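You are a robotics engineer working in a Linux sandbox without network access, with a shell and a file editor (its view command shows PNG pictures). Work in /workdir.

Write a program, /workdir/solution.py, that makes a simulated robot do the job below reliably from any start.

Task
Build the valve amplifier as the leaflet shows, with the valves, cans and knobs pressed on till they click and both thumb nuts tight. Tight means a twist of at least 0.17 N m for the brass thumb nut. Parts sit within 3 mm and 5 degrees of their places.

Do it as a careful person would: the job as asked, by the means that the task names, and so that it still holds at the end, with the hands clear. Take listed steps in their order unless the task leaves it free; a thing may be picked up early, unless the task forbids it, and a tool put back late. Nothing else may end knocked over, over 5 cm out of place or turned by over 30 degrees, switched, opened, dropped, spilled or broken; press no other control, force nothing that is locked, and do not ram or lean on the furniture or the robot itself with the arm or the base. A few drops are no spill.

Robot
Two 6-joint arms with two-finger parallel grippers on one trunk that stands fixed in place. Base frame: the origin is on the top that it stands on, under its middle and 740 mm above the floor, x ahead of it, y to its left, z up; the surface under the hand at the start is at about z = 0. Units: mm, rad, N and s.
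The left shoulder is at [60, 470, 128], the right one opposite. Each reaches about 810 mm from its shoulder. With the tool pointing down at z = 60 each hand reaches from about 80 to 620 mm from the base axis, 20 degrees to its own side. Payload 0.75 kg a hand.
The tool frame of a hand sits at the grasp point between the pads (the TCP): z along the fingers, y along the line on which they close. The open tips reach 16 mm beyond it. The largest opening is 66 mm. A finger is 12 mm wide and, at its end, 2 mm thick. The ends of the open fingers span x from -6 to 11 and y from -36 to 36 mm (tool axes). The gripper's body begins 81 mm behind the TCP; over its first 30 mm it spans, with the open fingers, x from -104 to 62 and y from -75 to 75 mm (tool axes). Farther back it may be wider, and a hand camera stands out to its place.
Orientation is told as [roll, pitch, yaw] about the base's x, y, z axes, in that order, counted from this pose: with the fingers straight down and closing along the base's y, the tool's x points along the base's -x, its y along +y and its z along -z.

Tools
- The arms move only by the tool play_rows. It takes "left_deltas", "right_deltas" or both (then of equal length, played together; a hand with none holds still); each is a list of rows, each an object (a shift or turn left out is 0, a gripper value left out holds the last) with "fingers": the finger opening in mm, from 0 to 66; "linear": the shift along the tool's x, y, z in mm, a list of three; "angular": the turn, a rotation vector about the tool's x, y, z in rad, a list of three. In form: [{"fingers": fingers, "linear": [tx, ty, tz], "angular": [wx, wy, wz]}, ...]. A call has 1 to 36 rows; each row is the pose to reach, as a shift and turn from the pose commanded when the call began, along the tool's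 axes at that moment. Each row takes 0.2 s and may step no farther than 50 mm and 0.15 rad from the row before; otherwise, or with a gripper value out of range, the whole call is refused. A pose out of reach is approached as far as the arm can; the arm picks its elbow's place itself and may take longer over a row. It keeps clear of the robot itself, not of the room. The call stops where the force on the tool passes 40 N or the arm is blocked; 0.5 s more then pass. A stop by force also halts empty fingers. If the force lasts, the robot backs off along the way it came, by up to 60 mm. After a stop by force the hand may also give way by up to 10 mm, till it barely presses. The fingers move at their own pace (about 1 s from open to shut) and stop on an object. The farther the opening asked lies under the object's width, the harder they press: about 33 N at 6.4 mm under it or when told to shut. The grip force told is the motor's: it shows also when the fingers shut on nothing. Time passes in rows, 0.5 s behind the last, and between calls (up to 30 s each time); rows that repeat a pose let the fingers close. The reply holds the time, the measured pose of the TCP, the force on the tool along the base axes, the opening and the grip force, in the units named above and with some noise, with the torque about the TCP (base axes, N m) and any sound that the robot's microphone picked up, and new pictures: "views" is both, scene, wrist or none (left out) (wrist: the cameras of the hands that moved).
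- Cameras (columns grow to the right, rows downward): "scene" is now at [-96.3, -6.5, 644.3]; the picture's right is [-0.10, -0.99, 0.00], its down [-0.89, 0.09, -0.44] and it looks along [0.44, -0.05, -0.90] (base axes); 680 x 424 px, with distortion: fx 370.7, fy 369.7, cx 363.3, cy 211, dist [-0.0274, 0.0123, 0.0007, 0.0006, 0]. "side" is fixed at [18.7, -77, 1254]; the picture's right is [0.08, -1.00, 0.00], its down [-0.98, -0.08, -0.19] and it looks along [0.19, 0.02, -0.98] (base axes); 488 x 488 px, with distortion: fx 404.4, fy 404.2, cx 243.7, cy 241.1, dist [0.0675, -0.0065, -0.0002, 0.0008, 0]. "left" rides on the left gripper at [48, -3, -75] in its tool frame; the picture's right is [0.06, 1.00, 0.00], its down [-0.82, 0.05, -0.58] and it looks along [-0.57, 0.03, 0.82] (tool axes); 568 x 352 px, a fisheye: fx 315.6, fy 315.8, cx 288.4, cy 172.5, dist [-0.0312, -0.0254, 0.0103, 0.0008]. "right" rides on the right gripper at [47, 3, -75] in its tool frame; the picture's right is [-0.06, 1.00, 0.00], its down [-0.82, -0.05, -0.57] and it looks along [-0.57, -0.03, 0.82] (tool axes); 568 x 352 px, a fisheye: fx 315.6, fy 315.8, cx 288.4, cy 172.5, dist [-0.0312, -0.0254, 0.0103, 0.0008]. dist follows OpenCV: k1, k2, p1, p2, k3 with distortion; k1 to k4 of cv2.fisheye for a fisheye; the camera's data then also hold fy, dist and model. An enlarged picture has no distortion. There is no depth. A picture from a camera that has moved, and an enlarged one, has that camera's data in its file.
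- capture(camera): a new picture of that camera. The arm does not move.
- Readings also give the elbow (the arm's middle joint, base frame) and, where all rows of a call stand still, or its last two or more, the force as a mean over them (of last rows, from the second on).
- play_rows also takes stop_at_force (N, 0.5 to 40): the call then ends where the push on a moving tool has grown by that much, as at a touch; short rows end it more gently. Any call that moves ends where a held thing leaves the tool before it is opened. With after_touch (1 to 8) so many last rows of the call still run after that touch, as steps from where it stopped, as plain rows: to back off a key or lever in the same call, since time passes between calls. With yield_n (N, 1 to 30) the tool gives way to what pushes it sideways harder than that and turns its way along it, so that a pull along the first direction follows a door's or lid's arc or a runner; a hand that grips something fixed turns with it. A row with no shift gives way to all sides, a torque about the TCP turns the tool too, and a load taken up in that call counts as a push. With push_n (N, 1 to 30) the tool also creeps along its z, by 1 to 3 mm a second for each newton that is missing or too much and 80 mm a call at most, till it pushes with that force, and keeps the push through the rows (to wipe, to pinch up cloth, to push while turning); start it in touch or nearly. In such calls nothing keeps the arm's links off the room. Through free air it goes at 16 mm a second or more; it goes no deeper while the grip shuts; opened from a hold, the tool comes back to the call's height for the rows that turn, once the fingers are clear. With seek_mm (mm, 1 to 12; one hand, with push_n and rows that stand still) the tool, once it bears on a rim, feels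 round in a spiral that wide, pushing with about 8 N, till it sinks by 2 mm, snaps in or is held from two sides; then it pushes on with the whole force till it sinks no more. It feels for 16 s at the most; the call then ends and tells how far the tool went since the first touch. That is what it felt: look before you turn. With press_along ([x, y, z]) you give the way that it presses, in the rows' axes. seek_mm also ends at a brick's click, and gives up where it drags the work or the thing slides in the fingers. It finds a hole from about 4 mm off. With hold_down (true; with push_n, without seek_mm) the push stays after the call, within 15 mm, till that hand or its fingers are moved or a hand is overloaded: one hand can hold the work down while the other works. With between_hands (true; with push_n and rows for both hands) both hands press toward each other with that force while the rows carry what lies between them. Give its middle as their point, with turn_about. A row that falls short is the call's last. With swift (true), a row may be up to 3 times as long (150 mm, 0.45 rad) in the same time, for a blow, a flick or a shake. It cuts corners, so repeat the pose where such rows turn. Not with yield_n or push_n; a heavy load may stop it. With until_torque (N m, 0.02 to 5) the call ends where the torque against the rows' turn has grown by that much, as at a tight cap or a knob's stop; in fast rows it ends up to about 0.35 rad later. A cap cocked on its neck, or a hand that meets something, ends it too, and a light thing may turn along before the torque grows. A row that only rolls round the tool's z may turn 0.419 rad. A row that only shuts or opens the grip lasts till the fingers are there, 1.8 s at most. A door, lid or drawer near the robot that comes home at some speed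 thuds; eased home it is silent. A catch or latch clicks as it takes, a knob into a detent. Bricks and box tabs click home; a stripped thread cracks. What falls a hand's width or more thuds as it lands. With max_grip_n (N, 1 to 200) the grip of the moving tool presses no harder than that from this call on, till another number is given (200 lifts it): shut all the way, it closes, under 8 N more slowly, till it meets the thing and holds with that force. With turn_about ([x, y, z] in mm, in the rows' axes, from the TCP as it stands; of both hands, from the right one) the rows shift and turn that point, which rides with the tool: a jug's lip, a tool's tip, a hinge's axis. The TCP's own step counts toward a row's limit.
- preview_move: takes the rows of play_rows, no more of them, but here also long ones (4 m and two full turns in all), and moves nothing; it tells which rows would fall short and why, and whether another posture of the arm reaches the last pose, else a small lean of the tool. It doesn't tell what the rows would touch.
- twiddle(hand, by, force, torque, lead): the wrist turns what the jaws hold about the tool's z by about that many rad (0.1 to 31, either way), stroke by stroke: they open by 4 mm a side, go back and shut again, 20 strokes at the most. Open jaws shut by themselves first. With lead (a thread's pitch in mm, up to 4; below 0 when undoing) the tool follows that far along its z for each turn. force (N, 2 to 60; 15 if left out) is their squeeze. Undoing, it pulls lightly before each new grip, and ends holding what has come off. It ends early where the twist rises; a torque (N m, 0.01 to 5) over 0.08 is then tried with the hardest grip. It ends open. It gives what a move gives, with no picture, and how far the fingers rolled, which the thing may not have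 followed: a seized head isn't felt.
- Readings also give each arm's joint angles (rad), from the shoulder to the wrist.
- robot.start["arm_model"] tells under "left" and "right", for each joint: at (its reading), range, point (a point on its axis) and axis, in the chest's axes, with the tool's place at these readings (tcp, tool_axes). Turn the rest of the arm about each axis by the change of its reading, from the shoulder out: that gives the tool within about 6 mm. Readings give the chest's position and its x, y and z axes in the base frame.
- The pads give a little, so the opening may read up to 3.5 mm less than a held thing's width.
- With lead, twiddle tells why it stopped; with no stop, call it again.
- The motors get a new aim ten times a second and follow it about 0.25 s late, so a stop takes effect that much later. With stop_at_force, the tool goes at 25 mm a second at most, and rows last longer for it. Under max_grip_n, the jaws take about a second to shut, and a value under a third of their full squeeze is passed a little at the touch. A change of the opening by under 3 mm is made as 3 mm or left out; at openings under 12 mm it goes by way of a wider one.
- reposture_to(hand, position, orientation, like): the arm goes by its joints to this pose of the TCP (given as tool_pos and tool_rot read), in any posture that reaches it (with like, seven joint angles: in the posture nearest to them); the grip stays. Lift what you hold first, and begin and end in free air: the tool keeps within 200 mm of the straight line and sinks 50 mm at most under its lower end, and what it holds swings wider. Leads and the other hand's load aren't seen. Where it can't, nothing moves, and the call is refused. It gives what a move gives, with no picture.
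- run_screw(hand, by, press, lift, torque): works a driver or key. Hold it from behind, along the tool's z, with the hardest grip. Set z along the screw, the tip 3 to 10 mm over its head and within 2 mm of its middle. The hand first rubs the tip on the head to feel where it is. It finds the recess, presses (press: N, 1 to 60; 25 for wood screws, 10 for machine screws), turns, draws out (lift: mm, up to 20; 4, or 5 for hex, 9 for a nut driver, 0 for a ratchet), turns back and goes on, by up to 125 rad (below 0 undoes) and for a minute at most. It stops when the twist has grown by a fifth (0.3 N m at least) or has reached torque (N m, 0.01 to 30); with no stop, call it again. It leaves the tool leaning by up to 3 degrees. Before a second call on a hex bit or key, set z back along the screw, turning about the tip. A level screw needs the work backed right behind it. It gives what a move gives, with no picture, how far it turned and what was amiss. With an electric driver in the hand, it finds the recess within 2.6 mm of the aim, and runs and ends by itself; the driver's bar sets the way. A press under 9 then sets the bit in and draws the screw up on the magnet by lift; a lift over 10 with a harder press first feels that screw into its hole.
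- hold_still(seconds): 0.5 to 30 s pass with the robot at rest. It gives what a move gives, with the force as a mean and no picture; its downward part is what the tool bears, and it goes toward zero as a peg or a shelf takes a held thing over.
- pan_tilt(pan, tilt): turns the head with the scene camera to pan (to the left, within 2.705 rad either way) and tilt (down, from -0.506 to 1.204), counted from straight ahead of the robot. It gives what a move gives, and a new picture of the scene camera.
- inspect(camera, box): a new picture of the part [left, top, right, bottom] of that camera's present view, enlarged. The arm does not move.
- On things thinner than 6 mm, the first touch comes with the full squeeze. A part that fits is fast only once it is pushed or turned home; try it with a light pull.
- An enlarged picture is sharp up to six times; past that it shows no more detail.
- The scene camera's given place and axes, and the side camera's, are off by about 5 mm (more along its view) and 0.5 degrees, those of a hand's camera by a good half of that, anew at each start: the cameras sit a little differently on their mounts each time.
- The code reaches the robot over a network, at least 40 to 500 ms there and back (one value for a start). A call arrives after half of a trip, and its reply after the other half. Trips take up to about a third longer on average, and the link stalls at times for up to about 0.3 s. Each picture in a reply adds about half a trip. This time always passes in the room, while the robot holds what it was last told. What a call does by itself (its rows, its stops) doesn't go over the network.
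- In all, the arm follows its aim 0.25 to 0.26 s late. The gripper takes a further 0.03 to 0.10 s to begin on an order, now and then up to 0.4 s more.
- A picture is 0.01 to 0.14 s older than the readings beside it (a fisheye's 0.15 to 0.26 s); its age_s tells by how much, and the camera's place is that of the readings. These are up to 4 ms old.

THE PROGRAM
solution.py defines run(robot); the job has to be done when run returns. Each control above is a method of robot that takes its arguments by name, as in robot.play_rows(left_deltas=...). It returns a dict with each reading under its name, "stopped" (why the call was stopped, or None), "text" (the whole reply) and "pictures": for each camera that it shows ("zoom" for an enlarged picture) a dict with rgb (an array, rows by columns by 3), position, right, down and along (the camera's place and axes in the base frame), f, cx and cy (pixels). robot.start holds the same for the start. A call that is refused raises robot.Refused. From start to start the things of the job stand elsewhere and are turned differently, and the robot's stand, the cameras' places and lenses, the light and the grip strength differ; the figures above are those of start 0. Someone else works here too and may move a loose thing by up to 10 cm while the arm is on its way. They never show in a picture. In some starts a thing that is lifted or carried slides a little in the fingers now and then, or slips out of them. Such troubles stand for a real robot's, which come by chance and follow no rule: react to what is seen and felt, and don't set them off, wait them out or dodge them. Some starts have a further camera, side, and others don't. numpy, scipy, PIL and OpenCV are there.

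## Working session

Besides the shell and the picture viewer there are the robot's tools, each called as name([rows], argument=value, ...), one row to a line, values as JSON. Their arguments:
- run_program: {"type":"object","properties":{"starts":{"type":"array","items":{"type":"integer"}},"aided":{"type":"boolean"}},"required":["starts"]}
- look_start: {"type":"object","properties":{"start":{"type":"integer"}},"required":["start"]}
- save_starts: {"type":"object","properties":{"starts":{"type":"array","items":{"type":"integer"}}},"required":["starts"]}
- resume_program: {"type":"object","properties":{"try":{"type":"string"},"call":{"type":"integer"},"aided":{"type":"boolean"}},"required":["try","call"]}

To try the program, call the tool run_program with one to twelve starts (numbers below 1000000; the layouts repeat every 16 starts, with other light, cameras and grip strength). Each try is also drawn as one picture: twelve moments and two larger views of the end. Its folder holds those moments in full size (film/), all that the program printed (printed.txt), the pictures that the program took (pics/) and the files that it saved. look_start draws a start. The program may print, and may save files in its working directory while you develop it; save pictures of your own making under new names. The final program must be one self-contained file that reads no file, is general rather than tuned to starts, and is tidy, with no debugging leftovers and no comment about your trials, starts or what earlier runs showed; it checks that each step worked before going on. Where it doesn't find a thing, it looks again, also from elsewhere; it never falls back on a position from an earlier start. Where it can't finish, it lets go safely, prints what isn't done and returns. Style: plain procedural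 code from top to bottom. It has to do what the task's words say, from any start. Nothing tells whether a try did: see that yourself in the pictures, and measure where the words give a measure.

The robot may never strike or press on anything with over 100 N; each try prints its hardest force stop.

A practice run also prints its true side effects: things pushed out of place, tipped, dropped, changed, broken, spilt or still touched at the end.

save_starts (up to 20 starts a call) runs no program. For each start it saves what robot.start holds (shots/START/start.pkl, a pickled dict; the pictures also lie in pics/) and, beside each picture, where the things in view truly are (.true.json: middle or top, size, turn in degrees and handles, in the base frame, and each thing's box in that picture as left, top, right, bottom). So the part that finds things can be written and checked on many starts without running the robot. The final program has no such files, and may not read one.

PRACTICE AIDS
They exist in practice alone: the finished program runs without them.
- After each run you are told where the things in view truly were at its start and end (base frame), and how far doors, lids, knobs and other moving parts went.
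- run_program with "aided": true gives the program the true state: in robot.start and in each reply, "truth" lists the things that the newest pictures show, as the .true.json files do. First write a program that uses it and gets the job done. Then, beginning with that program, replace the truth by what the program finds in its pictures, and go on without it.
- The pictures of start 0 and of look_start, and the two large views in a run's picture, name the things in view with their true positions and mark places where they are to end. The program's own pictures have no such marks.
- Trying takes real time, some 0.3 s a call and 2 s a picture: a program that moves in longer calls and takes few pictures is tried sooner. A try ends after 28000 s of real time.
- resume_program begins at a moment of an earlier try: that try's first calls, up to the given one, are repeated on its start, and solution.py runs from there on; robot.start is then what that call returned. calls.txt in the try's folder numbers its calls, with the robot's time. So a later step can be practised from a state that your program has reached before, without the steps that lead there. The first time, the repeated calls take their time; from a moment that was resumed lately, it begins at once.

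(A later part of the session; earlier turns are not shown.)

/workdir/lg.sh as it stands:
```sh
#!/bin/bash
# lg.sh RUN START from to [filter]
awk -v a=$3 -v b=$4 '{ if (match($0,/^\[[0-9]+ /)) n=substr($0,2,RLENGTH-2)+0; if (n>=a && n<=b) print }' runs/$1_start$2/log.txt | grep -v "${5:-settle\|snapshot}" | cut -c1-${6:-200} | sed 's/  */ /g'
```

run_program(starts=[126,127,128,129,130,131,132,133,134,135,136,137])

```text
start 126: the program ran to its end; ended at 2173 s after 1178 calls; force stops 0; side effects: none; picture: runs/045_start126/film.png
truly, at the start (base frame, mm): amplifier chassis middle [315.0, -100.0, 57.0], turned -90.0 degrees; valve guard middle [478.0, -100.0, 19.0], turned -90.0 degrees; output transformer middle [316.0, -435.0, 25.0], turned 177.0 degrees; valve shield middle [583.0, -430.0, 33.0], turned -175.0 degrees; guard spacer middle [204.0, -409.0, 26.0], turned -56.0 degrees; output transformer middle [139.0, -276.0, 25.0], turned -167.0 degrees; valve shield middle [444.0, -317.0, 33.0], turned -85.0 degrees; guard spacer middle [338.0, -325.0, 26.0], turned 10.0 degrees; rectifier valve middle [515.0, 103.0, 32.0], turned -110.0 degrees; capacitor can middle [374.0, 198.0, 43.0], turned -132.0 degrees; capacitor can middle [508.0, 204.0, 15.0], turned -123.0 degrees; input valve middle [614.0, 191.0, 15.0], turned -14.0 degrees; input valve middle [500.0, 336.0, 14.0], turned 68.0 degrees; power valve middle [200.0, 159.0, 15.0], turned 32.0 degrees; power valve middle [226.0, 330.0, 15.0], turned -74.0 degrees; brass thumb nut middle [390.0, -384.0, 7.0], turned -73.0 degrees
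truly, at the end (base frame, mm): amplifier chassis middle [315.0, -100.0, 57.0], turned -90.0 degrees; valve guard middle [307.0, -100.0, 99.0], turned 90.0 degrees; output transformer middle [377.0, 21.0, 70.0], turned 90.0 degrees; valve shield middle [307.0, -130.0, 78.0], turned -166.0 degrees; guard spacer middle [307.0, 43.0, 71.0], turned 165.0 degrees; output transformer middle [376.0, -219.0, 70.0], turned -90.0 degrees; valve shield middle [306.0, -70.0, 78.0], turned -47.0 degrees; guard spacer middle [307.0, -242.0, 71.0], turned 47.0 degrees; rectifier valve middle [377.0, -100.0, 96.0], turned 87.0 degrees; capacitor can middle [377.0, -152.0, 82.0], turned -136.0 degrees; capacitor can middle [377.0, -48.0, 82.0], turned 8.0 degrees; input valve middle [307.0, -130.0, 81.0], turned -23.0 degrees; input valve middle [307.0, -70.0, 81.0], turned 19.0 degrees; power valve middle [307.0, -188.0, 91.0], turned 79.0 degrees; power valve middle [307.0, -12.0, 91.0], turned 100.0 degrees; brass thumb nut middle [307.0, 43.0, 109.0], turned 178.0 degrees
Trouble: the thumb nut is not where it was thought to be

start 127: the program ran to its end; ended at 2457 s after 1199 calls; force stops 0; side effects: none; picture: runs/045_start127/film.png
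truly, at the start (base frame, mm): amplifier chassis middle [315.0, -100.0, 57.0], turned -90.0 degrees; valve guard middle [481.0, -113.0, 19.0], turned -89.0 degrees; output transformer middle [600.0, -417.0, 25.0], turned -104.0 degrees; valve shield middle [391.0, -322.0, 33.0], turned 70.0 degrees; guard spacer middle [306.0, -477.0, 26.0], turned -130.0 degrees; output transformer middle [487.0, -363.0, 25.0], turned -129.0 degrees; valve shield middle [528.0, -483.0, 33.0], turned 6.0 degrees; guard spacer middle [174.0, -116.0, 26.0], turned -15.0 degrees; rectifier valve middle [350.0, 326.0, 16.0], turned -52.0 degrees; capacitor can middle [207.0, 251.0, 15.0], turned -87.0 degrees; capacitor can middle [535.0, 160.0, 15.0], turned -94.0 degrees; input valve middle [110.0, 45.0, 15.0], turned -156.0 degrees; input valve middle [456.0, 82.0, 14.0], turned -63.0 degrees; power valve middle [501.0, 245.0, 19.0], turned -18.0 degrees; power valve middle [539.0, 306.0, 15.0], turned 137.0 degrees; brass thumb nut middle [398.0, -481.0, 7.0], turned 105.0 degrees
truly, at the end (base frame, mm): amplifier chassis middle [315.0, -100.0, 57.0], turned -90.0 degrees; valve guard middle [307.0, -100.0, 99.0], turned -90.0 degrees; output transformer middle [376.0, -219.0, 70.0], turned -90.0 degrees; valve shield middle [307.0, -71.0, 78.0], turned 67.0 degrees; guard spacer middle [306.0, -243.0, 71.0], turned -129.0 degrees; output transformer middle [377.0, 20.0, 70.0], turned 90.0 degrees; valve shield middle [306.0, -131.0, 78.0], turned 25.0 degrees; guard spacer middle [307.0, 42.0, 71.0], turned -11.0 degrees; rectifier valve middle [377.0, -100.0, 96.0], turned 80.0 degrees; capacitor can middle [377.0, -152.0, 82.0], turned 136.0 degrees; capacitor can middle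 [377.0, -48.0, 82.0], turned 20.0 degrees; input valve middle [307.0, -70.0, 81.0], turned 91.0 degrees; input valve middle [307.0, -130.0, 81.0], turned 19.0 degrees; power valve middle [307.0, -188.0, 91.0], turned 47.0 degrees; power valve middle [307.0, -12.0, 91.0], turned 89.0 degrees; brass thumb nut middle [307.0, 43.0, 109.0], turned 31.0 degrees
Trouble: the capacitor can slipped out of the left hand

start 128: the program ran to its end; ended at 2080 s after 1121 calls; force stops 0; side effects: none; picture: runs/045_start128/film.png
truly, at the start (base frame, mm): amplifier chassis middle [247.0, -153.0, 57.0], turned -178.0 degrees; valve guard middle [478.0, -101.0, 19.0], turned -93.0 degrees; output transformer middle [507.0, -389.0, 25.0], turned 93.0 degrees; valve shield middle [346.0, -376.0, 33.0], turned -163.0 degrees; guard spacer middle [311.0, -477.0, 26.0], turned -139.0 degrees; output transformer middle [615.0, -507.0, 25.0], turned -157.0 degrees; valve shield middle [190.0, -410.0, 33.0], turned 74.0 degrees; guard spacer middle [361.0, -287.0, 26.0], turned -63.0 degrees; rectifier valve middle [208.0, 152.0, 16.0], turned 64.0 degrees; capacitor can middle [451.0, 79.0, 15.0], turned -7.0 degrees; capacitor can middle [468.0, 304.0, 15.0], turned 89.0 degrees; input valve middle [222.0, 7.0, 15.0], turned -71.0 degrees; input valve middle [142.0, 108.0, 15.0], turned 65.0 degrees; power valve middle [351.0, 23.0, 15.0], turned -11.0 degrees; power valve middle [252.0, 139.0, 15.0], turned 163.0 degrees; brass thumb nut middle [230.0, -340.0, 7.0], turned -162.0 degrees
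truly, at the end (base frame, mm): amplifier chassis middle [247.0, -153.0, 57.0], turned -178.0 degrees; valve guard middle [247.0, -145.0, 99.0], turned 2.0 degrees; output transformer middle [368.0, -210.0, 70.0], turned -178.0 degrees; valve shield middle [216.0, -147.0, 78.0], turned -119.0 degrees; guard spacer middle [390.0, -140.0, 71.0], turned -87.0 degrees; output transformer middle [130.0, -218.0, 70.0], turned 2.0 degrees; valve shield middle [277.0, -143.0, 78.0], turned 44.0 degrees; guard spacer middle [103.0, -150.0, 71.0], turned -67.0 degrees; rectifier valve middle [249.0, -215.0, 96.0], turned 122.0 degrees; capacitor can middle [197.0, -217.0, 82.0], turned 140.0 degrees; capacitor can middle [301.0, -213.0, 82.0], turned 126.0 degrees; input valve middle [277.0, -144.0, 81.0], turned 72.0 degrees; input valve middle [217.0, -146.0, 81.0], turned 116.0 degrees; power valve middle [159.0, -148.0, 91.0], turned -37.0 degrees; power valve middle [334.0, -142.0, 91.0], turned 90.0 degrees; brass thumb nut middle [104.0, -150.0, 109.0], turned -130.0 degrees
Trouble: the capacitor can slipped out of the left hand

start 129: the program ran to its end; ended at 2172 s after 1028 calls; force stops 0; side effects: none; picture: runs/045_start129/film.png
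truly, at the start (base frame, mm): amplifier chassis middle [315.0, -150.0, 57.0], turned -90.0 degrees; valve guard middle [479.0, -157.0, 19.0], turned -94.0 degrees; output transformer middle [283.0, -392.0, 25.0], turned 19.0 degrees; valve shield middle [583.0, -433.0, 33.0], turned 173.0 degrees; guard spacer middle [99.0, -230.0, 26.0], turned -61.0 degrees; output transformer middle [470.0, -503.0, 25.0], turned -172.0 degrees; valve shield middle [229.0, -459.0, 33.0], turned -176.0 degrees; guard spacer middle [354.0, -446.0, 26.0], turned 21.0 degrees; rectifier valve middle [80.0, -95.0, 16.0], turned 90.0 degrees; capacitor can middle [179.0, 96.0, 15.0], turned -47.0 degrees; capacitor can middle [488.0, 82.0, 20.0], turned -4.0 degrees; input valve middle [148.0, 227.0, 14.0], turned 138.0 degrees; input valve middle [425.0, 280.0, 15.0], turned -110.0 degrees; power valve middle [169.0, -22.0, 45.0], turned 164.0 degrees; power valve middle [530.0, 159.0, 15.0], turned 89.0 degrees; brass thumb nut middle [447.0, -375.0, 7.0], turned -110.0 degrees
truly, at the end (base frame, mm): amplifier chassis middle [315.0, -150.0, 57.0], turned -90.0 degrees; valve guard middle [307.0, -149.0, 99.0], turned -90.0 degrees; output transformer middle [376.0, -269.0, 70.0], turned 90.0 degrees; valve shield middle [307.0, -180.0, 78.0], turned -57.0 degrees; guard spacer middle [307.0, -6.0, 71.0], turned -132.0 degrees; output transformer middle [376.0, -31.0, 70.0], turned -90.0 degrees; valve shield middle [307.0, -121.0, 78.0], turned -167.0 degrees; guard spacer middle [307.0, -293.0, 71.0], turned 92.0 degrees; rectifier valve middle [377.0, -150.0, 96.0], turned 50.0 degrees; capacitor can middle [377.0, -98.0, 82.0], turned 16.0 degrees; capacitor can middle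 [377.0, -202.0, 82.0], turned 11.0 degrees; input valve middle [307.0, -120.0, 81.0], turned 19.0 degrees; input valve middle [307.0, -180.0, 81.0], turned 44.0 degrees; power valve middle [307.0, -238.0, 91.0], turned 34.0 degrees; power valve middle [307.0, -62.0, 91.0], turned 46.0 degrees; brass thumb nut middle [307.0, -7.0, 109.0], turned -32.0 degrees

start 130: the program ran to its end; ended at 2661 s after 1362 calls; force stops 0; side effects: none; picture: runs/045_start130/film.png
truly, at the start (base frame, mm): amplifier chassis middle [329.0, -107.0, 57.0], turned -92.0 degrees; valve guard middle [478.0, -100.0, 19.0], turned -90.0 degrees; output transformer middle [484.0, -314.0, 25.0], turned 56.0 degrees; valve shield middle [316.0, -485.0, 33.0], turned 23.0 degrees; guard spacer middle [124.0, -214.0, 26.0], turned -19.0 degrees; output transformer middle [544.0, -443.0, 25.0], turned -120.0 degrees; valve shield middle [356.0, -365.0, 33.0], turned 2.0 degrees; guard spacer middle [180.0, -102.0, 26.0], turned -26.0 degrees; rectifier valve middle [328.0, 325.0, 16.0], turned 164.0 degrees; capacitor can middle [105.0, 128.0, 15.0], turned 137.0 degrees; capacitor can middle [506.0, 143.0, 15.0], turned 98.0 degrees; input valve middle [495.0, 235.0, 15.0], turned 172.0 degrees; input valve middle [475.0, 351.0, 15.0], turned 102.0 degrees; power valve middle [497.0, 172.0, 45.0], turned -10.0 degrees; power valve middle [191.0, 280.0, 15.0], turned 92.0 degrees; brass thumb nut middle [51.0, -332.0, 7.0], turned 162.0 degrees
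truly, at the end (base frame, mm): amplifier chassis middle [329.0, -107.0, 57.0], turned -92.0 degrees; valve guard middle [321.0, -107.0, 99.0], turned 88.0 degrees; output transformer middle [386.0, -229.0, 70.0], turned 88.0 degrees; valve shield middle [319.0, -137.0, 78.0], turned 50.0 degrees; guard spacer middle [317.0, -251.0, 71.0], turned -91.0 degrees; output transformer middle [394.0, 10.0, 70.0], turned -92.0 degrees; valve shield middle [321.0, -77.0, 78.0], turned 50.0 degrees; guard spacer middle [325.0, 36.0, 71.0], turned -64.0 degrees; rectifier valve middle [391.0, -109.0, 96.0], turned 72.0 degrees; capacitor can middle [392.0, -57.0, 82.0], turned 9.0 degrees; capacitor can middle [389.0, -161.0, 82.0], turned -39.0 degrees; input valve middle [320.0, -137.0, 81.0], turned -13.0 degrees; input valve middle [322.0, -77.0, 81.0], turned -178.0 degrees; power valve middle [318.0, -195.0, 91.0], turned -166.0 degrees; power valve middle [324.0, -19.0, 91.0], turned 96.0 degrees; brass thumb nut middle [317.0, -250.0, 109.0], turned 16.0 degrees
Trouble: the output transformer does not sit fast in its place
Trouble: the input valve has been moved
Trouble: the fingers met something before they were round the thumb nut
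Trouble: the fingers met something before they were round the thumb nut
Trouble: the fingers met something before they were round the thumb nut

start 131: the program ran to its end; ended at 2114 s after 1170 calls; force stops 0; side effects: none; picture: runs/045_start131/film.png
truly, at the start (base frame, mm): amplifier chassis middle [315.0, -100.0, 57.0], turned -90.0 degrees; valve guard middle [478.0, -100.0, 19.0], turned -90.0 degrees; output transformer middle [439.0, -367.0, 25.0], turned 9.0 degrees; valve shield middle [595.0, -382.0, 33.0], turned -97.0 degrees; guard spacer middle [252.0, -416.0, 26.0], turned -55.0 degrees; output transformer middle [109.0, -330.0, 25.0], turned 85.0 degrees; valve shield middle [335.0, -346.0, 33.0], turned 105.0 degrees; guard spacer middle [321.0, -457.0, 26.0], turned 160.0 degrees; rectifier valve middle [491.0, 108.0, 16.0], turned 50.0 degrees; capacitor can middle [162.0, 102.0, 15.0], turned -87.0 degrees; capacitor can middle [541.0, 199.0, 36.0], turned -33.0 degrees; input valve middle [96.0, -55.0, 15.0], turned -46.0 degrees; input valve middle [491.0, 171.0, 14.0], turned -45.0 degrees; power valve middle [482.0, 329.0, 15.0], turned 28.0 degrees; power valve middle [371.0, 324.0, 15.0], turned 143.0 degrees; brass thumb nut middle [507.0, -436.0, 7.0], turned -143.0 degrees
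truly, at the end (base frame, mm): amplifier chassis middle [315.0, -100.0, 57.0], turned -90.0 degrees; valve guard middle [307.0, -99.0, 99.0], turned -90.0 degrees; output transformer middle [376.0, 20.0, 70.0], turned -90.0 degrees; valve shield middle [306.0, -130.0, 78.0], turned -78.0 degrees; guard spacer middle [307.0, 44.0, 71.0], turned 77.0 degrees; output transformer middle [376.0, -220.0, 70.0], turned 90.0 degrees; valve shield middle [307.0, -69.0, 78.0], turned 124.0 degrees; guard spacer middle [307.0, -243.0, 71.0], turned -133.0 degrees; rectifier valve middle [377.0, -100.0, 96.0], turned 64.0 degrees; capacitor can middle [377.0, -48.0, 82.0], turned 7.0 degrees; capacitor can middle [377.0, -152.0, 82.0], turned 121.0 degrees; input valve middle [307.0, -130.0, 81.0], turned 25.0 degrees; input valve middle [307.0, -70.0, 81.0], turned 39.0 degrees; power valve middle [307.0, -188.0, 91.0], turned 130.0 degrees; power valve middle [307.0, -12.0, 91.0], turned 92.0 degrees; brass thumb nut middle [307.0, 43.0, 109.0], turned 144.0 degrees
Trouble: the knob has been moved

start 132: the program ran to its end; ended at 2019 s after 1108 calls; force stops 0; side effects: none; picture: runs/045_start132/film.png
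truly, at the start (base frame, mm): amplifier chassis middle [197.0, -178.0, 57.0], turned -180.0 degrees; valve guard middle [456.0, -125.0, 19.0], turned -89.0 degrees; output transformer middle [472.0, -394.0, 25.0], turned 161.0 degrees; valve shield middle [400.0, -489.0, 33.0], turned -13.0 degrees; guard spacer middle [296.0, -444.0, 26.0], turned -164.0 degrees; output transformer middle [204.0, -474.0, 25.0], turned 4.0 degrees; valve shield middle [195.0, -383.0, 33.0], turned -14.0 degrees; guard spacer middle [450.0, -318.0, 26.0], turned -84.0 degrees; rectifier valve middle [201.0, 12.0, 16.0], turned -161.0 degrees; capacitor can middle [302.0, 312.0, 15.0], turned 139.0 degrees; capacitor can middle [571.0, 185.0, 15.0], turned -148.0 degrees; input valve middle [222.0, 182.0, 14.0], turned 96.0 degrees; input valve middle [155.0, 232.0, 15.0], turned -119.0 degrees; power valve middle [112.0, -5.0, 15.0], turned -87.0 degrees; power valve middle [358.0, 37.0, 15.0], turned -47.0 degrees; brass thumb nut middle [552.0, -432.0, 7.0], turned -139.0 degrees
truly, at the end (base frame, mm): amplifier chassis middle [197.0, -178.0, 57.0], turned -180.0 degrees; valve guard middle [196.0, -171.0, 99.0], turned 0.0 degrees; output transformer middle [317.0, -239.0, 70.0], turned -180.0 degrees; valve shield middle [166.0, -171.0, 78.0], turned 59.0 degrees; guard spacer middle [340.0, -170.0, 71.0], turned -37.0 degrees; output transformer middle [77.0, -240.0, 70.0], turned -180.0 degrees; valve shield middle [226.0, -170.0, 78.0], turned -68.0 degrees; guard spacer middle [54.0, -172.0, 71.0], turned -86.0 degrees; rectifier valve middle [197.0, -240.0, 96.0], turned -98.0 degrees; capacitor can middle [249.0, -240.0, 82.0], turned 88.0 degrees; capacitor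 can middle [145.0, -241.0, 82.0], turned 70.0 degrees; input valve middle [227.0, -170.0, 81.0], turned -168.0 degrees; input valve middle [167.0, -171.0, 81.0], turned 86.0 degrees; power valve middle [109.0, -171.0, 91.0], turned 122.0 degrees; power valve middle [285.0, -170.0, 91.0], turned 29.0 degrees; brass thumb nut middle [54.0, -171.0, 109.0], turned -128.0 degrees
Trouble: the capacitor can cannot be made out in the left hand
Trouble: the power valve slipped out of the left hand

start 133: the program ran to its end; ended at 2674 s after 1269 calls; force stops 0; side effects: none; picture: runs/045_start133/film.png
truly, at the start (base frame, mm): amplifier chassis middle [210.0, -101.0, 57.0], turned -91.0 degrees; valve guard middle [457.0, -76.0, 19.0], turned -95.0 degrees; output transformer middle [626.0, -389.0, 25.0], turned -75.0 degrees; valve shield middle [325.0, -391.0, 33.0], turned 114.0 degrees; guard spacer middle [268.0, -506.0, 26.0], turned 168.0 degrees; output transformer middle [516.0, -438.0, 25.0], turned 0.0 degrees; valve shield middle [394.0, -426.0, 33.0], turned -89.0 degrees; guard spacer middle [140.0, -325.0, 26.0], turned 101.0 degrees; rectifier valve middle [483.0, 144.0, 50.0], turned 104.0 degrees; capacitor can middle [426.0, 325.0, 15.0], turned 180.0 degrees; capacitor can middle [117.0, 171.0, 15.0], turned -88.0 degrees; input valve middle [248.0, 327.0, 15.0], turned 72.0 degrees; input valve middle [365.0, 344.0, 15.0], turned 131.0 degrees; power valve middle [554.0, 221.0, 15.0], turned 46.0 degrees; power valve middle [217.0, 129.0, 15.0], turned -47.0 degrees; brass thumb nut middle [346.0, -181.0, 7.0], turned 111.0 degrees
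truly, at the end (base frame, mm): amplifier chassis middle [210.0, -101.0, 57.0], turned -91.0 degrees; valve guard middle [202.0, -100.0, 99.0], turned 90.0 degrees; output transformer middle [271.0, -220.0, 70.0], turned -91.0 degrees; valve shield middle [202.0, -71.0, 78.0], turned 156.0 degrees; guard spacer middle [203.0, 42.0, 71.0], turned 149.0 degrees; output transformer middle [273.0, 18.0, 70.0], turned -90.0 degrees; valve shield middle [201.0, -130.0, 78.0], turned 49.0 degrees; guard spacer middle [200.0, -244.0, 71.0], turned -5.0 degrees; rectifier valve middle [272.0, -101.0, 96.0], turned -29.0 degrees; capacitor can middle [272.0, -153.0, 82.0], turned -159.0 degrees; capacitor can middle [273.0, -49.0, 82.0], turned 1.0 degrees; input valve middle [202.0, -131.0, 81.0], turned 7.0 degrees; input valve middle [202.0, -71.0, 81.0], turned 16.0 degrees; power valve middle [203.0, -13.0, 91.0], turned -154.0 degrees; power valve middle [201.0, -189.0, 91.0], turned 179.0 degrees; brass thumb nut middle [201.0, -244.0, 109.0], turned 35.0 degrees
Trouble: the capacitor can has been moved
Trouble: the hand does not come to rest round the thumb nut
Trouble: the knob does not go into its seat
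Trouble: the hand met something on its way

start 134: the program ran to its end; ended at 2673 s after 1198 calls; force stops 0; side effects: none; picture: runs/045_start134/film.png
truly, at the start (base frame, mm): amplifier chassis middle [315.0, -100.0, 57.0], turned -90.0 degrees; valve guard middle [475.0, -70.0, 19.0], turned -89.0 degrees; output transformer middle [469.0, -341.0, 25.0], turned 42.0 degrees; valve shield middle [326.0, -352.0, 33.0], turned 139.0 degrees; guard spacer middle [455.0, -423.0, 26.0], turned 20.0 degrees; output transformer middle [492.0, -492.0, 25.0], turned -44.0 degrees; valve shield middle [299.0, -424.0, 33.0], turned 164.0 degrees; guard spacer middle [397.0, -431.0, 26.0], turned -90.0 degrees; rectifier valve middle [376.0, 327.0, 16.0], turned 11.0 degrees; capacitor can middle [372.0, 128.0, 43.0], turned 178.0 degrees; capacitor can middle [213.0, 263.0, 15.0], turned 98.0 degrees; input valve middle [508.0, 296.0, 15.0], turned -164.0 degrees; input valve middle [113.0, 93.0, 15.0], turned -117.0 degrees; power valve middle [194.0, 146.0, 15.0], turned 102.0 degrees; power valve middle [565.0, 150.0, 15.0], turned -44.0 degrees; brass thumb nut middle [618.0, -407.0, 7.0], turned 3.0 degrees
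truly, at the end (base frame, mm): amplifier chassis middle [315.0, -100.0, 57.0], turned -90.0 degrees; valve guard middle [307.0, -100.0, 99.0], turned -90.0 degrees; output transformer middle [376.0, 20.0, 70.0], turned -90.0 degrees; valve shield middle [307.0, -69.0, 78.0], turned -172.0 degrees; guard spacer middle [307.0, -242.0, 71.0], turned 51.0 degrees; output transformer middle [376.0, -219.0, 70.0], turned 90.0 degrees; valve shield middle [307.0, -129.0, 78.0], turned 153.0 degrees; guard spacer middle [307.0, 44.0, 71.0], turned -57.0 degrees; rectifier valve middle [377.0, -100.0, 96.0], turned 81.0 degrees; capacitor can middle [377.0, -152.0, 82.0], turned 133.0 degrees; capacitor can middle [377.0, -48.0, 82.0], turned -8.0 degrees; input valve middle [307.0, -130.0, 81.0], turned 18.0 degrees; input valve middle [307.0, -70.0, 81.0], turned 58.0 degrees; power valve middle [307.0, -12.0, 91.0], turned 70.0 degrees; power valve middle [307.0, -188.0, 91.0], turned 50.0 degrees; brass thumb nut middle [307.0, -243.0, 109.0], turned 9.0 degrees
Trouble: the output transformer has been moved

start 135: the program ran to its end; ended at 2359 s after 1138 calls; force stops 0; side effects: none; picture: runs/045_start135/film.png
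truly, at the start (base frame, mm): amplifier chassis middle [315.0, -100.0, 57.0], turned -90.0 degrees; valve guard middle [464.0, -96.0, 19.0], turned -91.0 degrees; output transformer middle [433.0, -419.0, 25.0], turned 59.0 degrees; valve shield middle [578.0, -461.0, 33.0], turned 70.0 degrees; guard spacer middle [508.0, -324.0, 26.0], turned -113.0 degrees; output transformer middle [598.0, -372.0, 25.0], turned -175.0 degrees; valve shield middle [319.0, -434.0, 33.0], turned -153.0 degrees; guard spacer middle [146.0, -140.0, 26.0], turned 131.0 degrees; rectifier valve middle [407.0, 312.0, 16.0], turned -26.0 degrees; capacitor can middle [231.0, 194.0, 20.0], turned 175.0 degrees; capacitor can middle [508.0, 206.0, 15.0], turned -48.0 degrees; input valve middle [623.0, 185.0, 15.0], turned 99.0 degrees; input valve middle [299.0, 345.0, 15.0], turned 79.0 degrees; power valve middle [219.0, 112.0, 19.0], turned -178.0 degrees; power valve middle [126.0, 5.0, 15.0], turned 108.0 degrees; brass thumb nut middle [360.0, -348.0, 7.0], turned -10.0 degrees
truly, at the end (base frame, mm): amplifier chassis middle [315.0, -100.0, 57.0], turned -90.0 degrees; valve guard middle [307.0, -101.0, 99.0], turned 90.0 degrees; output transformer middle [376.0, 20.0, 70.0], turned -90.0 degrees; valve shield middle [307.0, -130.0, 78.0], turned 128.0 degrees; guard spacer middle [307.0, 44.0, 71.0], turned -63.0 degrees; output transformer middle [377.0, -219.0, 70.0], turned -90.0 degrees; valve shield middle [306.0, -70.0, 78.0], turned -82.0 degrees; guard spacer middle [307.0, -243.0, 71.0], turned 92.0 degrees; rectifier valve middle [377.0, -100.0, 96.0], turned 69.0 degrees; capacitor can middle [377.0, -152.0, 82.0], turned 9.0 degrees; capacitor can middle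 [377.0, -48.0, 82.0], turned 1.0 degrees; input valve middle [307.0, -130.0, 81.0], turned 10.0 degrees; input valve middle [307.0, -70.0, 81.0], turned 107.0 degrees; power valve middle [307.0, -188.0, 91.0], turned 72.0 degrees; power valve middle [307.0, -12.0, 91.0], turned 57.0 degrees; brass thumb nut middle [307.0, -243.0, 109.0], turned 28.0 degrees

start 136: the program ran to its end; ended at 2257 s after 1170 calls; force stops 0; side effects: none; picture: runs/045_start136/film.png
truly, at the start (base frame, mm): amplifier chassis middle [315.0, -100.0, 57.0], turned -90.0 degrees; valve guard middle [483.0, -70.0, 19.0], turned -90.0 degrees; output transformer middle [473.0, -508.0, 25.0], turned 106.0 degrees; valve shield middle [574.0, -379.0, 33.0], turned -49.0 degrees; guard spacer middle [491.0, -342.0, 26.0], turned -134.0 degrees; output transformer middle [472.0, -418.0, 25.0], turned -68.0 degrees; valve shield middle [307.0, -434.0, 33.0], turned 23.0 degrees; guard spacer middle [217.0, -400.0, 26.0], turned -99.0 degrees; rectifier valve middle [228.0, 326.0, 16.0], turned -177.0 degrees; capacitor can middle [558.0, 179.0, 15.0], turned -112.0 degrees; capacitor can middle [116.0, 52.0, 15.0], turned 64.0 degrees; input valve middle [192.0, 230.0, 15.0], turned -138.0 degrees; input valve middle [420.0, 350.0, 15.0], turned 101.0 degrees; power valve middle [231.0, 129.0, 15.0], turned -43.0 degrees; power valve middle [302.0, 186.0, 52.0], turned 132.0 degrees; brass thumb nut middle [367.0, -436.0, 7.0], turned 115.0 degrees
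truly, at the end (base frame, mm): amplifier chassis middle [315.0, -100.0, 57.0], turned -90.0 degrees; valve guard middle [307.0, -100.0, 99.0], turned -90.0 degrees; output transformer middle [376.0, -219.0, 70.0], turned 90.0 degrees; valve shield middle [306.0, -130.0, 78.0], turned -9.0 degrees; guard spacer middle [306.0, -243.0, 71.0], turned -76.0 degrees; output transformer middle [376.0, 20.0, 70.0], turned 90.0 degrees; valve shield middle [308.0, -69.0, 78.0], turned 13.0 degrees; guard spacer middle [307.0, 44.0, 71.0], turned 112.0 degrees; rectifier valve middle [377.0, -100.0, 96.0], turned 121.0 degrees; capacitor can middle [377.0, -152.0, 82.0], turned 9.0 degrees; capacitor can middle [377.0, -48.0, 82.0], turned -1.0 degrees; input valve middle [307.0, -130.0, 81.0], turned 18.0 degrees; input valve middle [307.0, -70.0, 81.0], turned -2.0 degrees; power valve middle [307.0, -12.0, 91.0], turned 53.0 degrees; power valve middle [307.0, -188.0, 91.0], turned 143.0 degrees; brass thumb nut middle [307.0, -243.0, 109.0], turned 153.0 degrees
Trouble: the thumb nut has been moved

start 137: the program ran to its end; ended at 2255 s after 1179 calls; force stops 0; side effects: none; picture: runs/045_start137/film.png
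truly, at the start (base frame, mm): amplifier chassis middle [295.0, -129.0, 57.0], turned 89.0 degrees; valve guard middle [473.0, -103.0, 19.0], turned -88.0 degrees; output transformer middle [654.0, -369.0, 25.0], turned 121.0 degrees; valve shield middle [490.0, -390.0, 33.0], turned -100.0 degrees; guard spacer middle [338.0, -422.0, 26.0], turned 149.0 degrees; output transformer middle [271.0, -398.0, 25.0], turned 41.0 degrees; valve shield middle [190.0, -457.0, 33.0], turned 109.0 degrees; guard spacer middle [418.0, -444.0, 26.0], turned -91.0 degrees; rectifier valve middle [484.0, 115.0, 16.0], turned -92.0 degrees; capacitor can middle [504.0, 307.0, 15.0], turned 15.0 degrees; capacitor can middle [509.0, 235.0, 15.0], turned 78.0 degrees; input valve middle [527.0, 172.0, 15.0], turned -174.0 degrees; input valve middle [246.0, 142.0, 15.0], turned -148.0 degrees; power valve middle [138.0, 13.0, 15.0], turned -112.0 degrees; power valve middle [170.0, 259.0, 15.0], turned -159.0 degrees; brass thumb nut middle [145.0, -334.0, 7.0], turned 113.0 degrees
truly, at the end (base frame, mm): amplifier chassis middle [295.0, -129.0, 57.0], turned 89.0 degrees; valve guard middle [303.0, -129.0, 99.0], turned -91.0 degrees; output transformer middle [235.0, -9.0, 70.0], turned 89.0 degrees; valve shield middle [303.0, -159.0, 78.0], turned -52.0 degrees; guard spacer middle [305.0, 14.0, 71.0], turned 163.0 degrees; output transformer middle [232.0, -247.0, 70.0], turned 89.0 degrees; valve shield middle [303.0, -100.0, 78.0], turned 57.0 degrees; guard spacer middle [301.0, -272.0, 71.0], turned -91.0 degrees; rectifier valve middle [233.0, -128.0, 96.0], turned 52.0 degrees; capacitor can middle [232.0, -180.0, 82.0], turned 7.0 degrees; capacitor can middle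 [234.0, -76.0, 82.0], turned -19.0 degrees; input valve middle [303.0, -99.0, 81.0], turned 17.0 degrees; input valve middle [302.0, -159.0, 81.0], turned 28.0 degrees; power valve middle [304.0, -41.0, 91.0], turned 109.0 degrees; power valve middle [302.0, -217.0, 91.0], turned 79.0 degrees; brass thumb nut middle [305.0, 14.0, 109.0], turned 15.0 degrees
Trouble: the output transformer slipped out of the right hand
Trouble: the output transformer slipped out of the right hand
```

```bash
cd /workdir; cat ends.py; echo; cat ends2.py; echo; cat lf.py; python3 ends.py 045; cp v/a.png v/e045.png; python3 lf.py $(for s in $(seq 126 137); do echo 045:$s; done)
```

```text
import sys,glob,cv2,numpy as np
ims=[]
for d in sorted(glob.glob(f'runs/{sys.argv[1]}_start*'),key=lambda d:int(d.split('start')[1])):
    im=cv2.imread(sorted(glob.glob(d+'/film/*.png'))[-1])[110:340,270:500]
    im=cv2.resize(im,(400,400),interpolation=cv2.INTER_CUBIC); im=(255*np.clip(im/200,0,1)**.8).astype(np.uint8)
    cv2.putText(im,d.split('start')[1],(4,16),0,.6,(255,0,255),2); ims.append(im)
while len(ims)%4: ims.append(ims[0]*0)
cv2.imwrite('v/a.png',np.vstack([np.hstack(ims[i:i+4]) for i in range(0,len(ims),4)]))

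"""first/last film frames blended: things that moved show as colour fringes"""
import sys,glob,cv2,numpy as np
ims=[]
for r in sys.argv[1:]:
  for d in sorted(glob.glob(f'runs/{r}_start*'),key=lambda d:int(d.split('start')[1])):
    fs=sorted(glob.glob(d+'/film/*.png'))
    if not fs: continue
    a,b=[cv2.imread(f,0) for f in (fs[2],fs[-1])]
    im=np.dstack([b,b,a])[0:300,100:600]
    im=cv2.resize(im,(400,240),interpolation=cv2.INTER_AREA)
    cv2.putText(im,r+':'+d.split('start')[1],(4,232),0,.6,(255,0,255),2); ims.append(im)
while len(ims)%4: ims.append(ims[0]*0)
cv2.imwrite('v/a.png',np.vstack([np.hstack(ims[i:i+4]) for i in range(0,len(ims),4)]))

"""when did the leaflet move: shift of its title between film frames"""
import sys,glob,cv2,numpy as np
for a in sys.argv[1:]:
    r,s=a.split(':'); fs=sorted(glob.glob(f'runs/{r}_start{s}/film/*.png'))
    ims=[cv2.imread(f,0) for f in fs]; out=[]
    orb=cv2.SIFT_create(); m=np.zeros_like(ims[0]); m[:150,230:480]=255
    k0,d0=orb.detectAndCompute(ims[2],m)
    for f,im in zip(fs[3:],ims[3:]):
        k,d=orb.detectAndCompute(im,None); ms=[x for x,y in cv2.BFMatcher().knnMatch(d0,d,k=2) if x.distance<.7*y.distance]
        dd=np.array([np.subtract(k[x.trainIdx].pt,k0[x.queryIdx].pt) for x in ms])
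        out.append(f.split('_')[-1][:-4]+':%.1f'%(np.median(np.hypot(*dd.T)) if len(dd)>5 else 99))
    print(a,' '.join(out))
045:126 212s:0.0 339s:0.0 531s:0.0 734s:0.0 1015s:0.0 1254s:0.0 1562s:0.0 1838s:0.0 2173s:0.3
045:127 225s:0.0 357s:0.0 554s:0.0 904s:0.0 1117s:0.0 1380s:0.0 1703s:0.0 2098s:0.0 2457s:0.3
045:128 191s:0.0 305s:0.0 479s:0.0 759s:0.0 994s:0.0 1224s:0.0 1434s:0.0 1764s:0.0 2080s:0.2
045:129 193s:0.0 318s:0.0 492s:0.0 766s:0.0 1002s:0.0 1240s:0.0 1451s:0.0 1789s:0.0 2172s:0.3
045:130 232s:0.0 395s:0.0 615s:0.0 989s:0.0 1219s:0.0 1501s:0.0 1849s:0.0 2274s:0.0 2661s:0.3
045:131 202s:0.0 324s:0.0 500s:0.0 778s:0.0 1010s:0.0 1244s:0.0 1454s:0.0 1789s:0.0 2114s:0.3
045:132 174s:0.0 288s:0.0 450s:0.0 696s:0.0 928s:0.0 1147s:0.0 1344s:0.0 1654s:0.0 2019s:0.3
045:133 249s:0.0 397s:0.0 611s:0.0 950s:0.0 1170s:0.0 1444s:0.0 1778s:0.0 2194s:0.0 2674s:0.3
045:134 246s:0.0 386s:0.0 614s:0.0 954s:0.0 1184s:0.0 1457s:0.0 1796s:0.0 2214s:0.0 2673s:0.3
045:135 234s:0.0 382s:0.0 582s:0.0 805s:0.0 1053s:0.0 1297s:0.0 1617s:0.0 1989s:0.0 2359s:0.3
045:136 215s:0.0 340s:0.0 534s:0.0 737s:0.0 1029s:0.0 1272s:0.0 1570s:0.0 1835s:0.0 2257s:0.3
045:137 222s:0.0 385s:0.0 531s:0.6 811s:0.6 1054s:0.6 1300s:0.6 1601s:0.6 1875s:0.6 2255s:0.7
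```

View /workdir/v/e045.png

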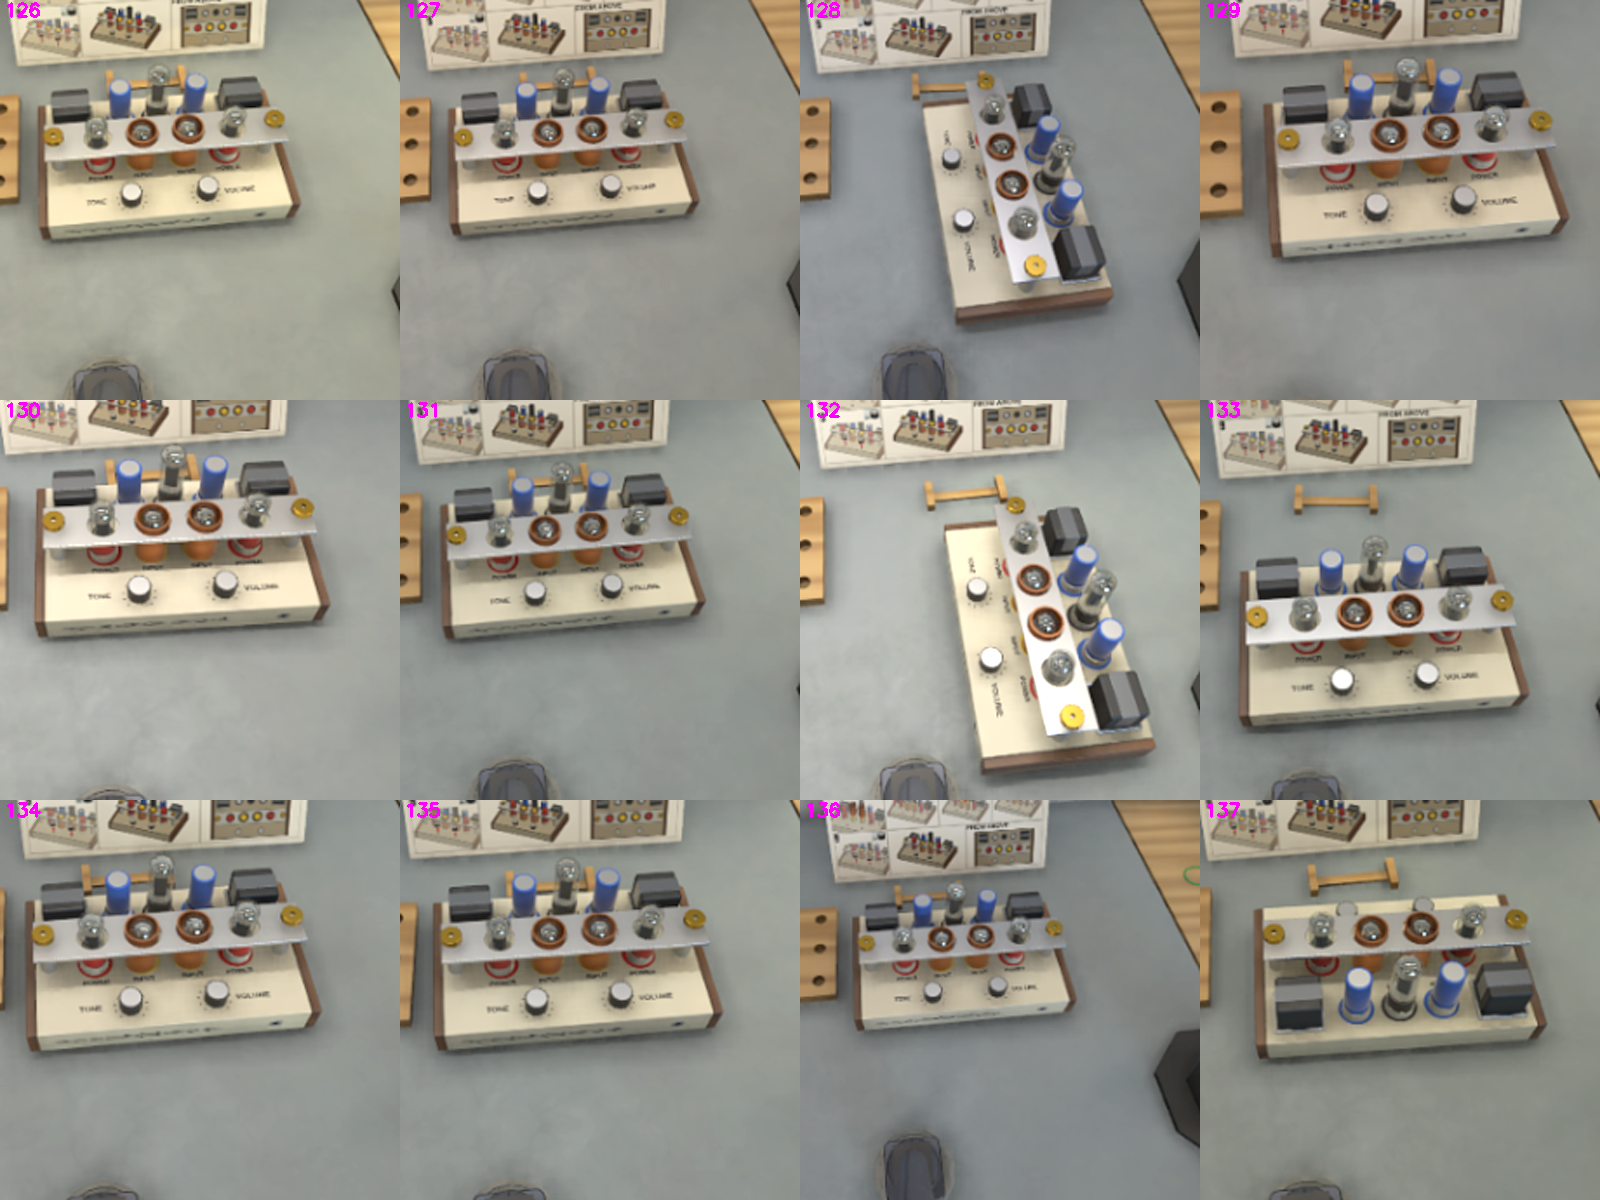

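```bash
cd /workdir; cat lc.sh; cat wide.py; grep -n "left the tool" runs/045_start137/calls.txt | cut -c1-250; sed -n 1,3p runs/045_start137/calls.txt | cut -c1-400; grep -n "left the tool" runs/04[34]_start*/calls.txt | cut -c1-200
```

```text
#!/bin/bash
# compact log: lc.sh RUN START from to
./lg.sh $1 $2 $3 $4 "travel\|snap\|PRINT\|survey\|reached\|last look\|turn ${5:+\|$5}" ${6:-150} | sed 's/^\[\([0-9]*\) [0-9]*s\]/\1/' | awk '{ if ($2=="settle") {n++; s=$1" "$2" "$4" "$5" "$6" "$7} else { if (n) print s, "x" n; n=0; if ($0!=p) print; p=$0 } }'
"""wide.py cols size files.pkl... : whole saved views"""
import sys,glob,builtins
from dev import *
import amp
cols,size=int(sys.argv[1]),int(sys.argv[2]); ims=[]
for a in sys.argv[3:]:
    run,st,n=a.split(':')[:3]; f=sorted(glob.glob(f'runs/{run}_start{st}/seen/{int(n):04d}_*.pkl'))[0]
    views,kind,pose=unseen(f)
    for i,v in enumerate(views):
        if a.count(':')==3 and i!=int(a[-1]): continue
        ims.append(draw(v,kind,pose,size,60,a))
while len(ims)%cols: ims.append(ims[0]*0)
cv2.imwrite('v/a.png',np.vstack([np.hstack(ims[i:i+cols]) for i in range(0,len(ims),cols)])[...,::-1])
1 0.8 s reposture_to
2 3.1 s play_rows
3 4.1 s reposture_to
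```

```bash
cd /workdir; ls runs/045_start137 runs/045_start137/film; ls runs/045_start137/pics | head -80 | tr '\n' ' '; sed -n 60,260p runs/045_start137/calls.txt | tr '\n' ';' | cut -c1-6000; cat lt.py
```

```text
runs/045_start137:
calls.txt
film
film.png
pics
printed.txt
solution.py

runs/045_start137/film:
00_0s.png
01_48s.png
02_89s.png
03_222s.png
04_385s.png
05_531s.png
06_811s.png
07_1054s.png
08_1300s.png
09_1601s.png
10_1875s.png
11_2255s.png
000_left.json 000_left.png 000_right.json 000_right.png 000_scene.json 000_scene.png 000_side.json 000_side.png 006_scene.json 006_scene.png 007_zoom.json 007_zoom.png 008_zoom.json 008_zoom.png 009_zoom.json 009_zoom.png 010_zoom.json 010_zoom.png 011_zoom.json 011_zoom.png 012_zoom.json 012_zoom.png 013_zoom.json 013_zoom.png 014_zoom.json 014_zoom.png 015_zoom.json 015_zoom.png 016_zoom.json 016_zoom.png 019_zoom.json 019_zoom.png 021_zoom.json 021_zoom.png 024_zoom.json 024_zoom.png 026_zoom.json 026_zoom.png 029_zoom.json 029_zoom.png 032_zoom.json 032_zoom.png 034_zoom.json 034_zoom.png 037_zoom.json 037_zoom.png 040_zoom.json 040_zoom.png 044_zoom.json 044_zoom.png 047_zoom.json 047_zoom.png 050_zoom.json 050_zoom.png 052_zoom.json 052_zoom.png 055_zoom.json 055_zoom.png 057_zoom.json 057_zoom.png 060_zoom.json 060_zoom.png 062_zoom.json 062_zoom.png 064_zoom.json 064_zoom.png 067_zoom.json 067_zoom.png 068_zoom.json 068_zoom.png 069_zoom.json 069_zoom.png 070_zoom.json 070_zoom.png 071_zoom.json 071_zoom.png 072_zoom.json 072_zoom.png 073_zoom.json 073_zoom.png 60 90.7 s inspect;61 90.9 s inspect;62 91.1 s inspect;63 91.4 s inspect;64 120.4 s play_rows;65 121.3 s play_rows;66 121.5 s inspect;67 125.1 s play_rows;68 125.9 s play_rows;69 126.1 s inspect;70 131.2 s preview_move;71 131.3 s preview_move;72 135.6 s play_rows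;73 137.5 s play_rows;74 139.4 s play_rows;75 139.5 s inspect;76 141.0 s play_rows;77 142.0 s play_rows;78 144.4 s play_rows;79 146.1 s play_rows;80 147.8 s play_rows;81 150.8 s play_rows;82 151.9 s play_rows;83 153.6 s play_rows;84 154.4 s reposture_to;85 157.7 s play_rows;86 157.8 s inspect;87 158.4 s inspect;88 158.6 s inspect;89 158.8 s inspect;90 159.0 s inspect;91 159.2 s inspect;92 159.4 s inspect;93 159.7 s inspect;94 159.9 s inspect;95 160.1 s inspect;96 193.2 s play_rows;97 194.0 s play_rows;98 194.1 s inspect;99 197.2 s play_rows;100 198.0 s play_rows;101 198.2 s inspect;102 207.2 s play_rows;103 208.0 s play_rows;104 208.3 s inspect;105 212.1 s play_rows;106 213.0 s play_rows;107 213.1 s inspect;108 222.2 s play_rows;109 223.0 s play_rows;110 223.2 s inspect;111 227.2 s play_rows;112 228.1 s play_rows;113 228.2 s inspect;114 232.5 s preview_move;115 232.7 s preview_move;116 236.3 s play_rows;117 238.2 s play_rows;118 240.1 s play_rows;119 242.0 s play_rows;120 242.1 s inspect;121 243.8 s play_rows;122 244.9 s play_rows;123 247.2 s play_rows;124 249.2 s play_rows;125 250.8 s play_rows;126 254.2 s play_rows;127 254.4 s inspect;128 254.6 s inspect;129 257.8 s play_rows;130 259.6 s play_rows;131 261.5 s play_rows;132 263.7 s play_rows;133 266.0 s play_rows;134 267.1 s play_rows;135 268.8 s play_rows;136 269.9 s reposture_to;137 272.2 s play_rows;138 273.1 s play_rows;139 273.2 s inspect;140 276.4 s play_rows;141 277.3 s play_rows;142 277.4 s inspect;143 286.3 s play_rows;144 287.1 s play_rows;145 287.3 s inspect;146 289.9 s play_rows;147 290.8 s play_rows;148 290.9 s inspect;149 295.9 s preview_move;150 296.1 s preview_move;151 298.8 s play_rows;152 300.7 s play_rows;153 302.5 s play_rows;154 304.4 s play_rows;155 306.2 s play_rows;156 306.4 s inspect;157 307.6 s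 play_rows;158 308.7 s play_rows;159 311.1 s play_rows;160 312.8 s play_rows;161 314.5 s play_rows;162 314.9 s inspect;163 315.1 s inspect;164 315.3 s inspect;165 315.5 s inspect;166 320.8 s play_rows;167 321.9 s play_rows;168 323.5 s play_rows;169 324.4 s reposture_to;170 329.5 s play_rows;171 329.7 s inspect;172 330.2 s inspect;173 330.5 s inspect;174 330.8 s inspect;175 331.0 s inspect;176 331.2 s inspect;177 331.5 s inspect;178 331.7 s inspect;179 331.9 s inspect;180 332.1 s inspect;181 365.7 s play_rows;182 366.6 s play_rows;183 366.7 s inspect;184 370.3 s play_rows;185 371.1 s play_rows;186 371.3 s inspect;187 380.0 s play_rows;188 380.8 s play_rows;189 381.0 s inspect;190 384.0 s play_rows;191 384.9 s play_rows;192 385.1 s inspect;193 390.0 s preview_move;194 390.2 s preview_move;195 397.3 s play_rows;196 399.1 s play_rows;197 401.0 s play_rows;198 402.9 s play_rows;199 404.7 s play_rows;200 404.9 s inspect;201 406.2 s play_rows;202 407.2 s play_rows;203 409.6 s play_rows;204 411.4 s play_rows;205 413.1 s play_rows;206 413.2 s inspect;207 413.4 s inspect;208 413.6 s inspect;209 413.9 s inspect;210 427.2 s play_rows;211 429.0 s play_rows;212 430.9 s play_rows;213 432.8 s play_rows;214 434.6 s play_rows;215 436.5 s play_rows;216 436.6 s inspect;217 436.8 s inspect;218 439.9 s play_rows;219 441.0 s play_rows;220 442.6 s play_rows;221 446.7 s play_rows;222 447.6 s play_rows;223 447.7 s inspect;224 451.5 s play_rows;225 452.4 s play_rows;226 452.5 s inspect;227 459.1 s preview_move;228 459.3 s preview_move;229 461.6 s play_rows;230 463.4 s play_rows;231 465.3 s play_rows;232 467.1 s play_rows;233 467.3 s inspect;234 468.6 s play_rows;235 469.6 s play_rows;236 472.0 s play_rows;237 473.6 s play_rows;238 475.2 s play_rows;239 478.8 s play_rows;240 479.0 s inspect;241 479.2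 s inspect;242 482.2 s play_rows;243 484.1 s play_rows;244 486.0 s play_rows;245 487.8 s play_rows;246 489.5 s play_rows;247 491.8 s play_rows;248 494.0 s play_rows;249 495.1 s play_rows;250 496.8 s play_rows;251 497.8 s reposture_to;252 500.3 s play_rows;253 501.1 s play_rows;254 501.3 s inspect;255 504.1 s play_rows;256 504.9 s play_rows;257 505.1 s inspect;258 515.1 s play_rows;259 519.0 s play_rows;260 519.9 s play_rows;
"""writes a test solution: only take the parts beside the leaflet and carry them to the middle"""
body='''import sys,os; sys.path.insert(0,'/workdir'); os.environ['OPENBLAS_NUM_THREADS']='1'
import amp
from dev import *; from amp import *
import dev
def run(robot):
    try:
        amp.wake(begin(robot)); keep_trying(get_ready,3); snap('s0'); dev.WATCH.append(True); dev.watch(robot)
        near=[p for p in S.loose if p.kind in (TRANSFORMER,NUT) and p.pose[0,3]>S.leaflet[0,3] and distance(middle_of(p.kind,p.pose),room_solids()[3:4],200.)<80]
        for part in sorted(near,key=lambda p:(KINDS.index(p.kind),p.pose[0,3])):
            seat=[s for k,s in STEPS if k is part.kind][-1]; note('=====',part.kind.name,middle_of(part.kind,part.pose))
            part.score=9; S.lost_at=middle_of(part.kind,part.pose)
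            def one():
                if S.retrying and not holder(): find_again(part.kind)
                h=fetch(part.kind,seat); amp.hover(h,part.kind,seat); set_down(h,seat)
            keep_trying(one,4)
        keep_trying(clear_hands,4); dev.watch(robot)
    except BaseException: note('CRASH',traceback.format_exc()[-1200:])
    note('END')
'''
compile(body,'s','exec'); open('solution.py','w').write(body)
```

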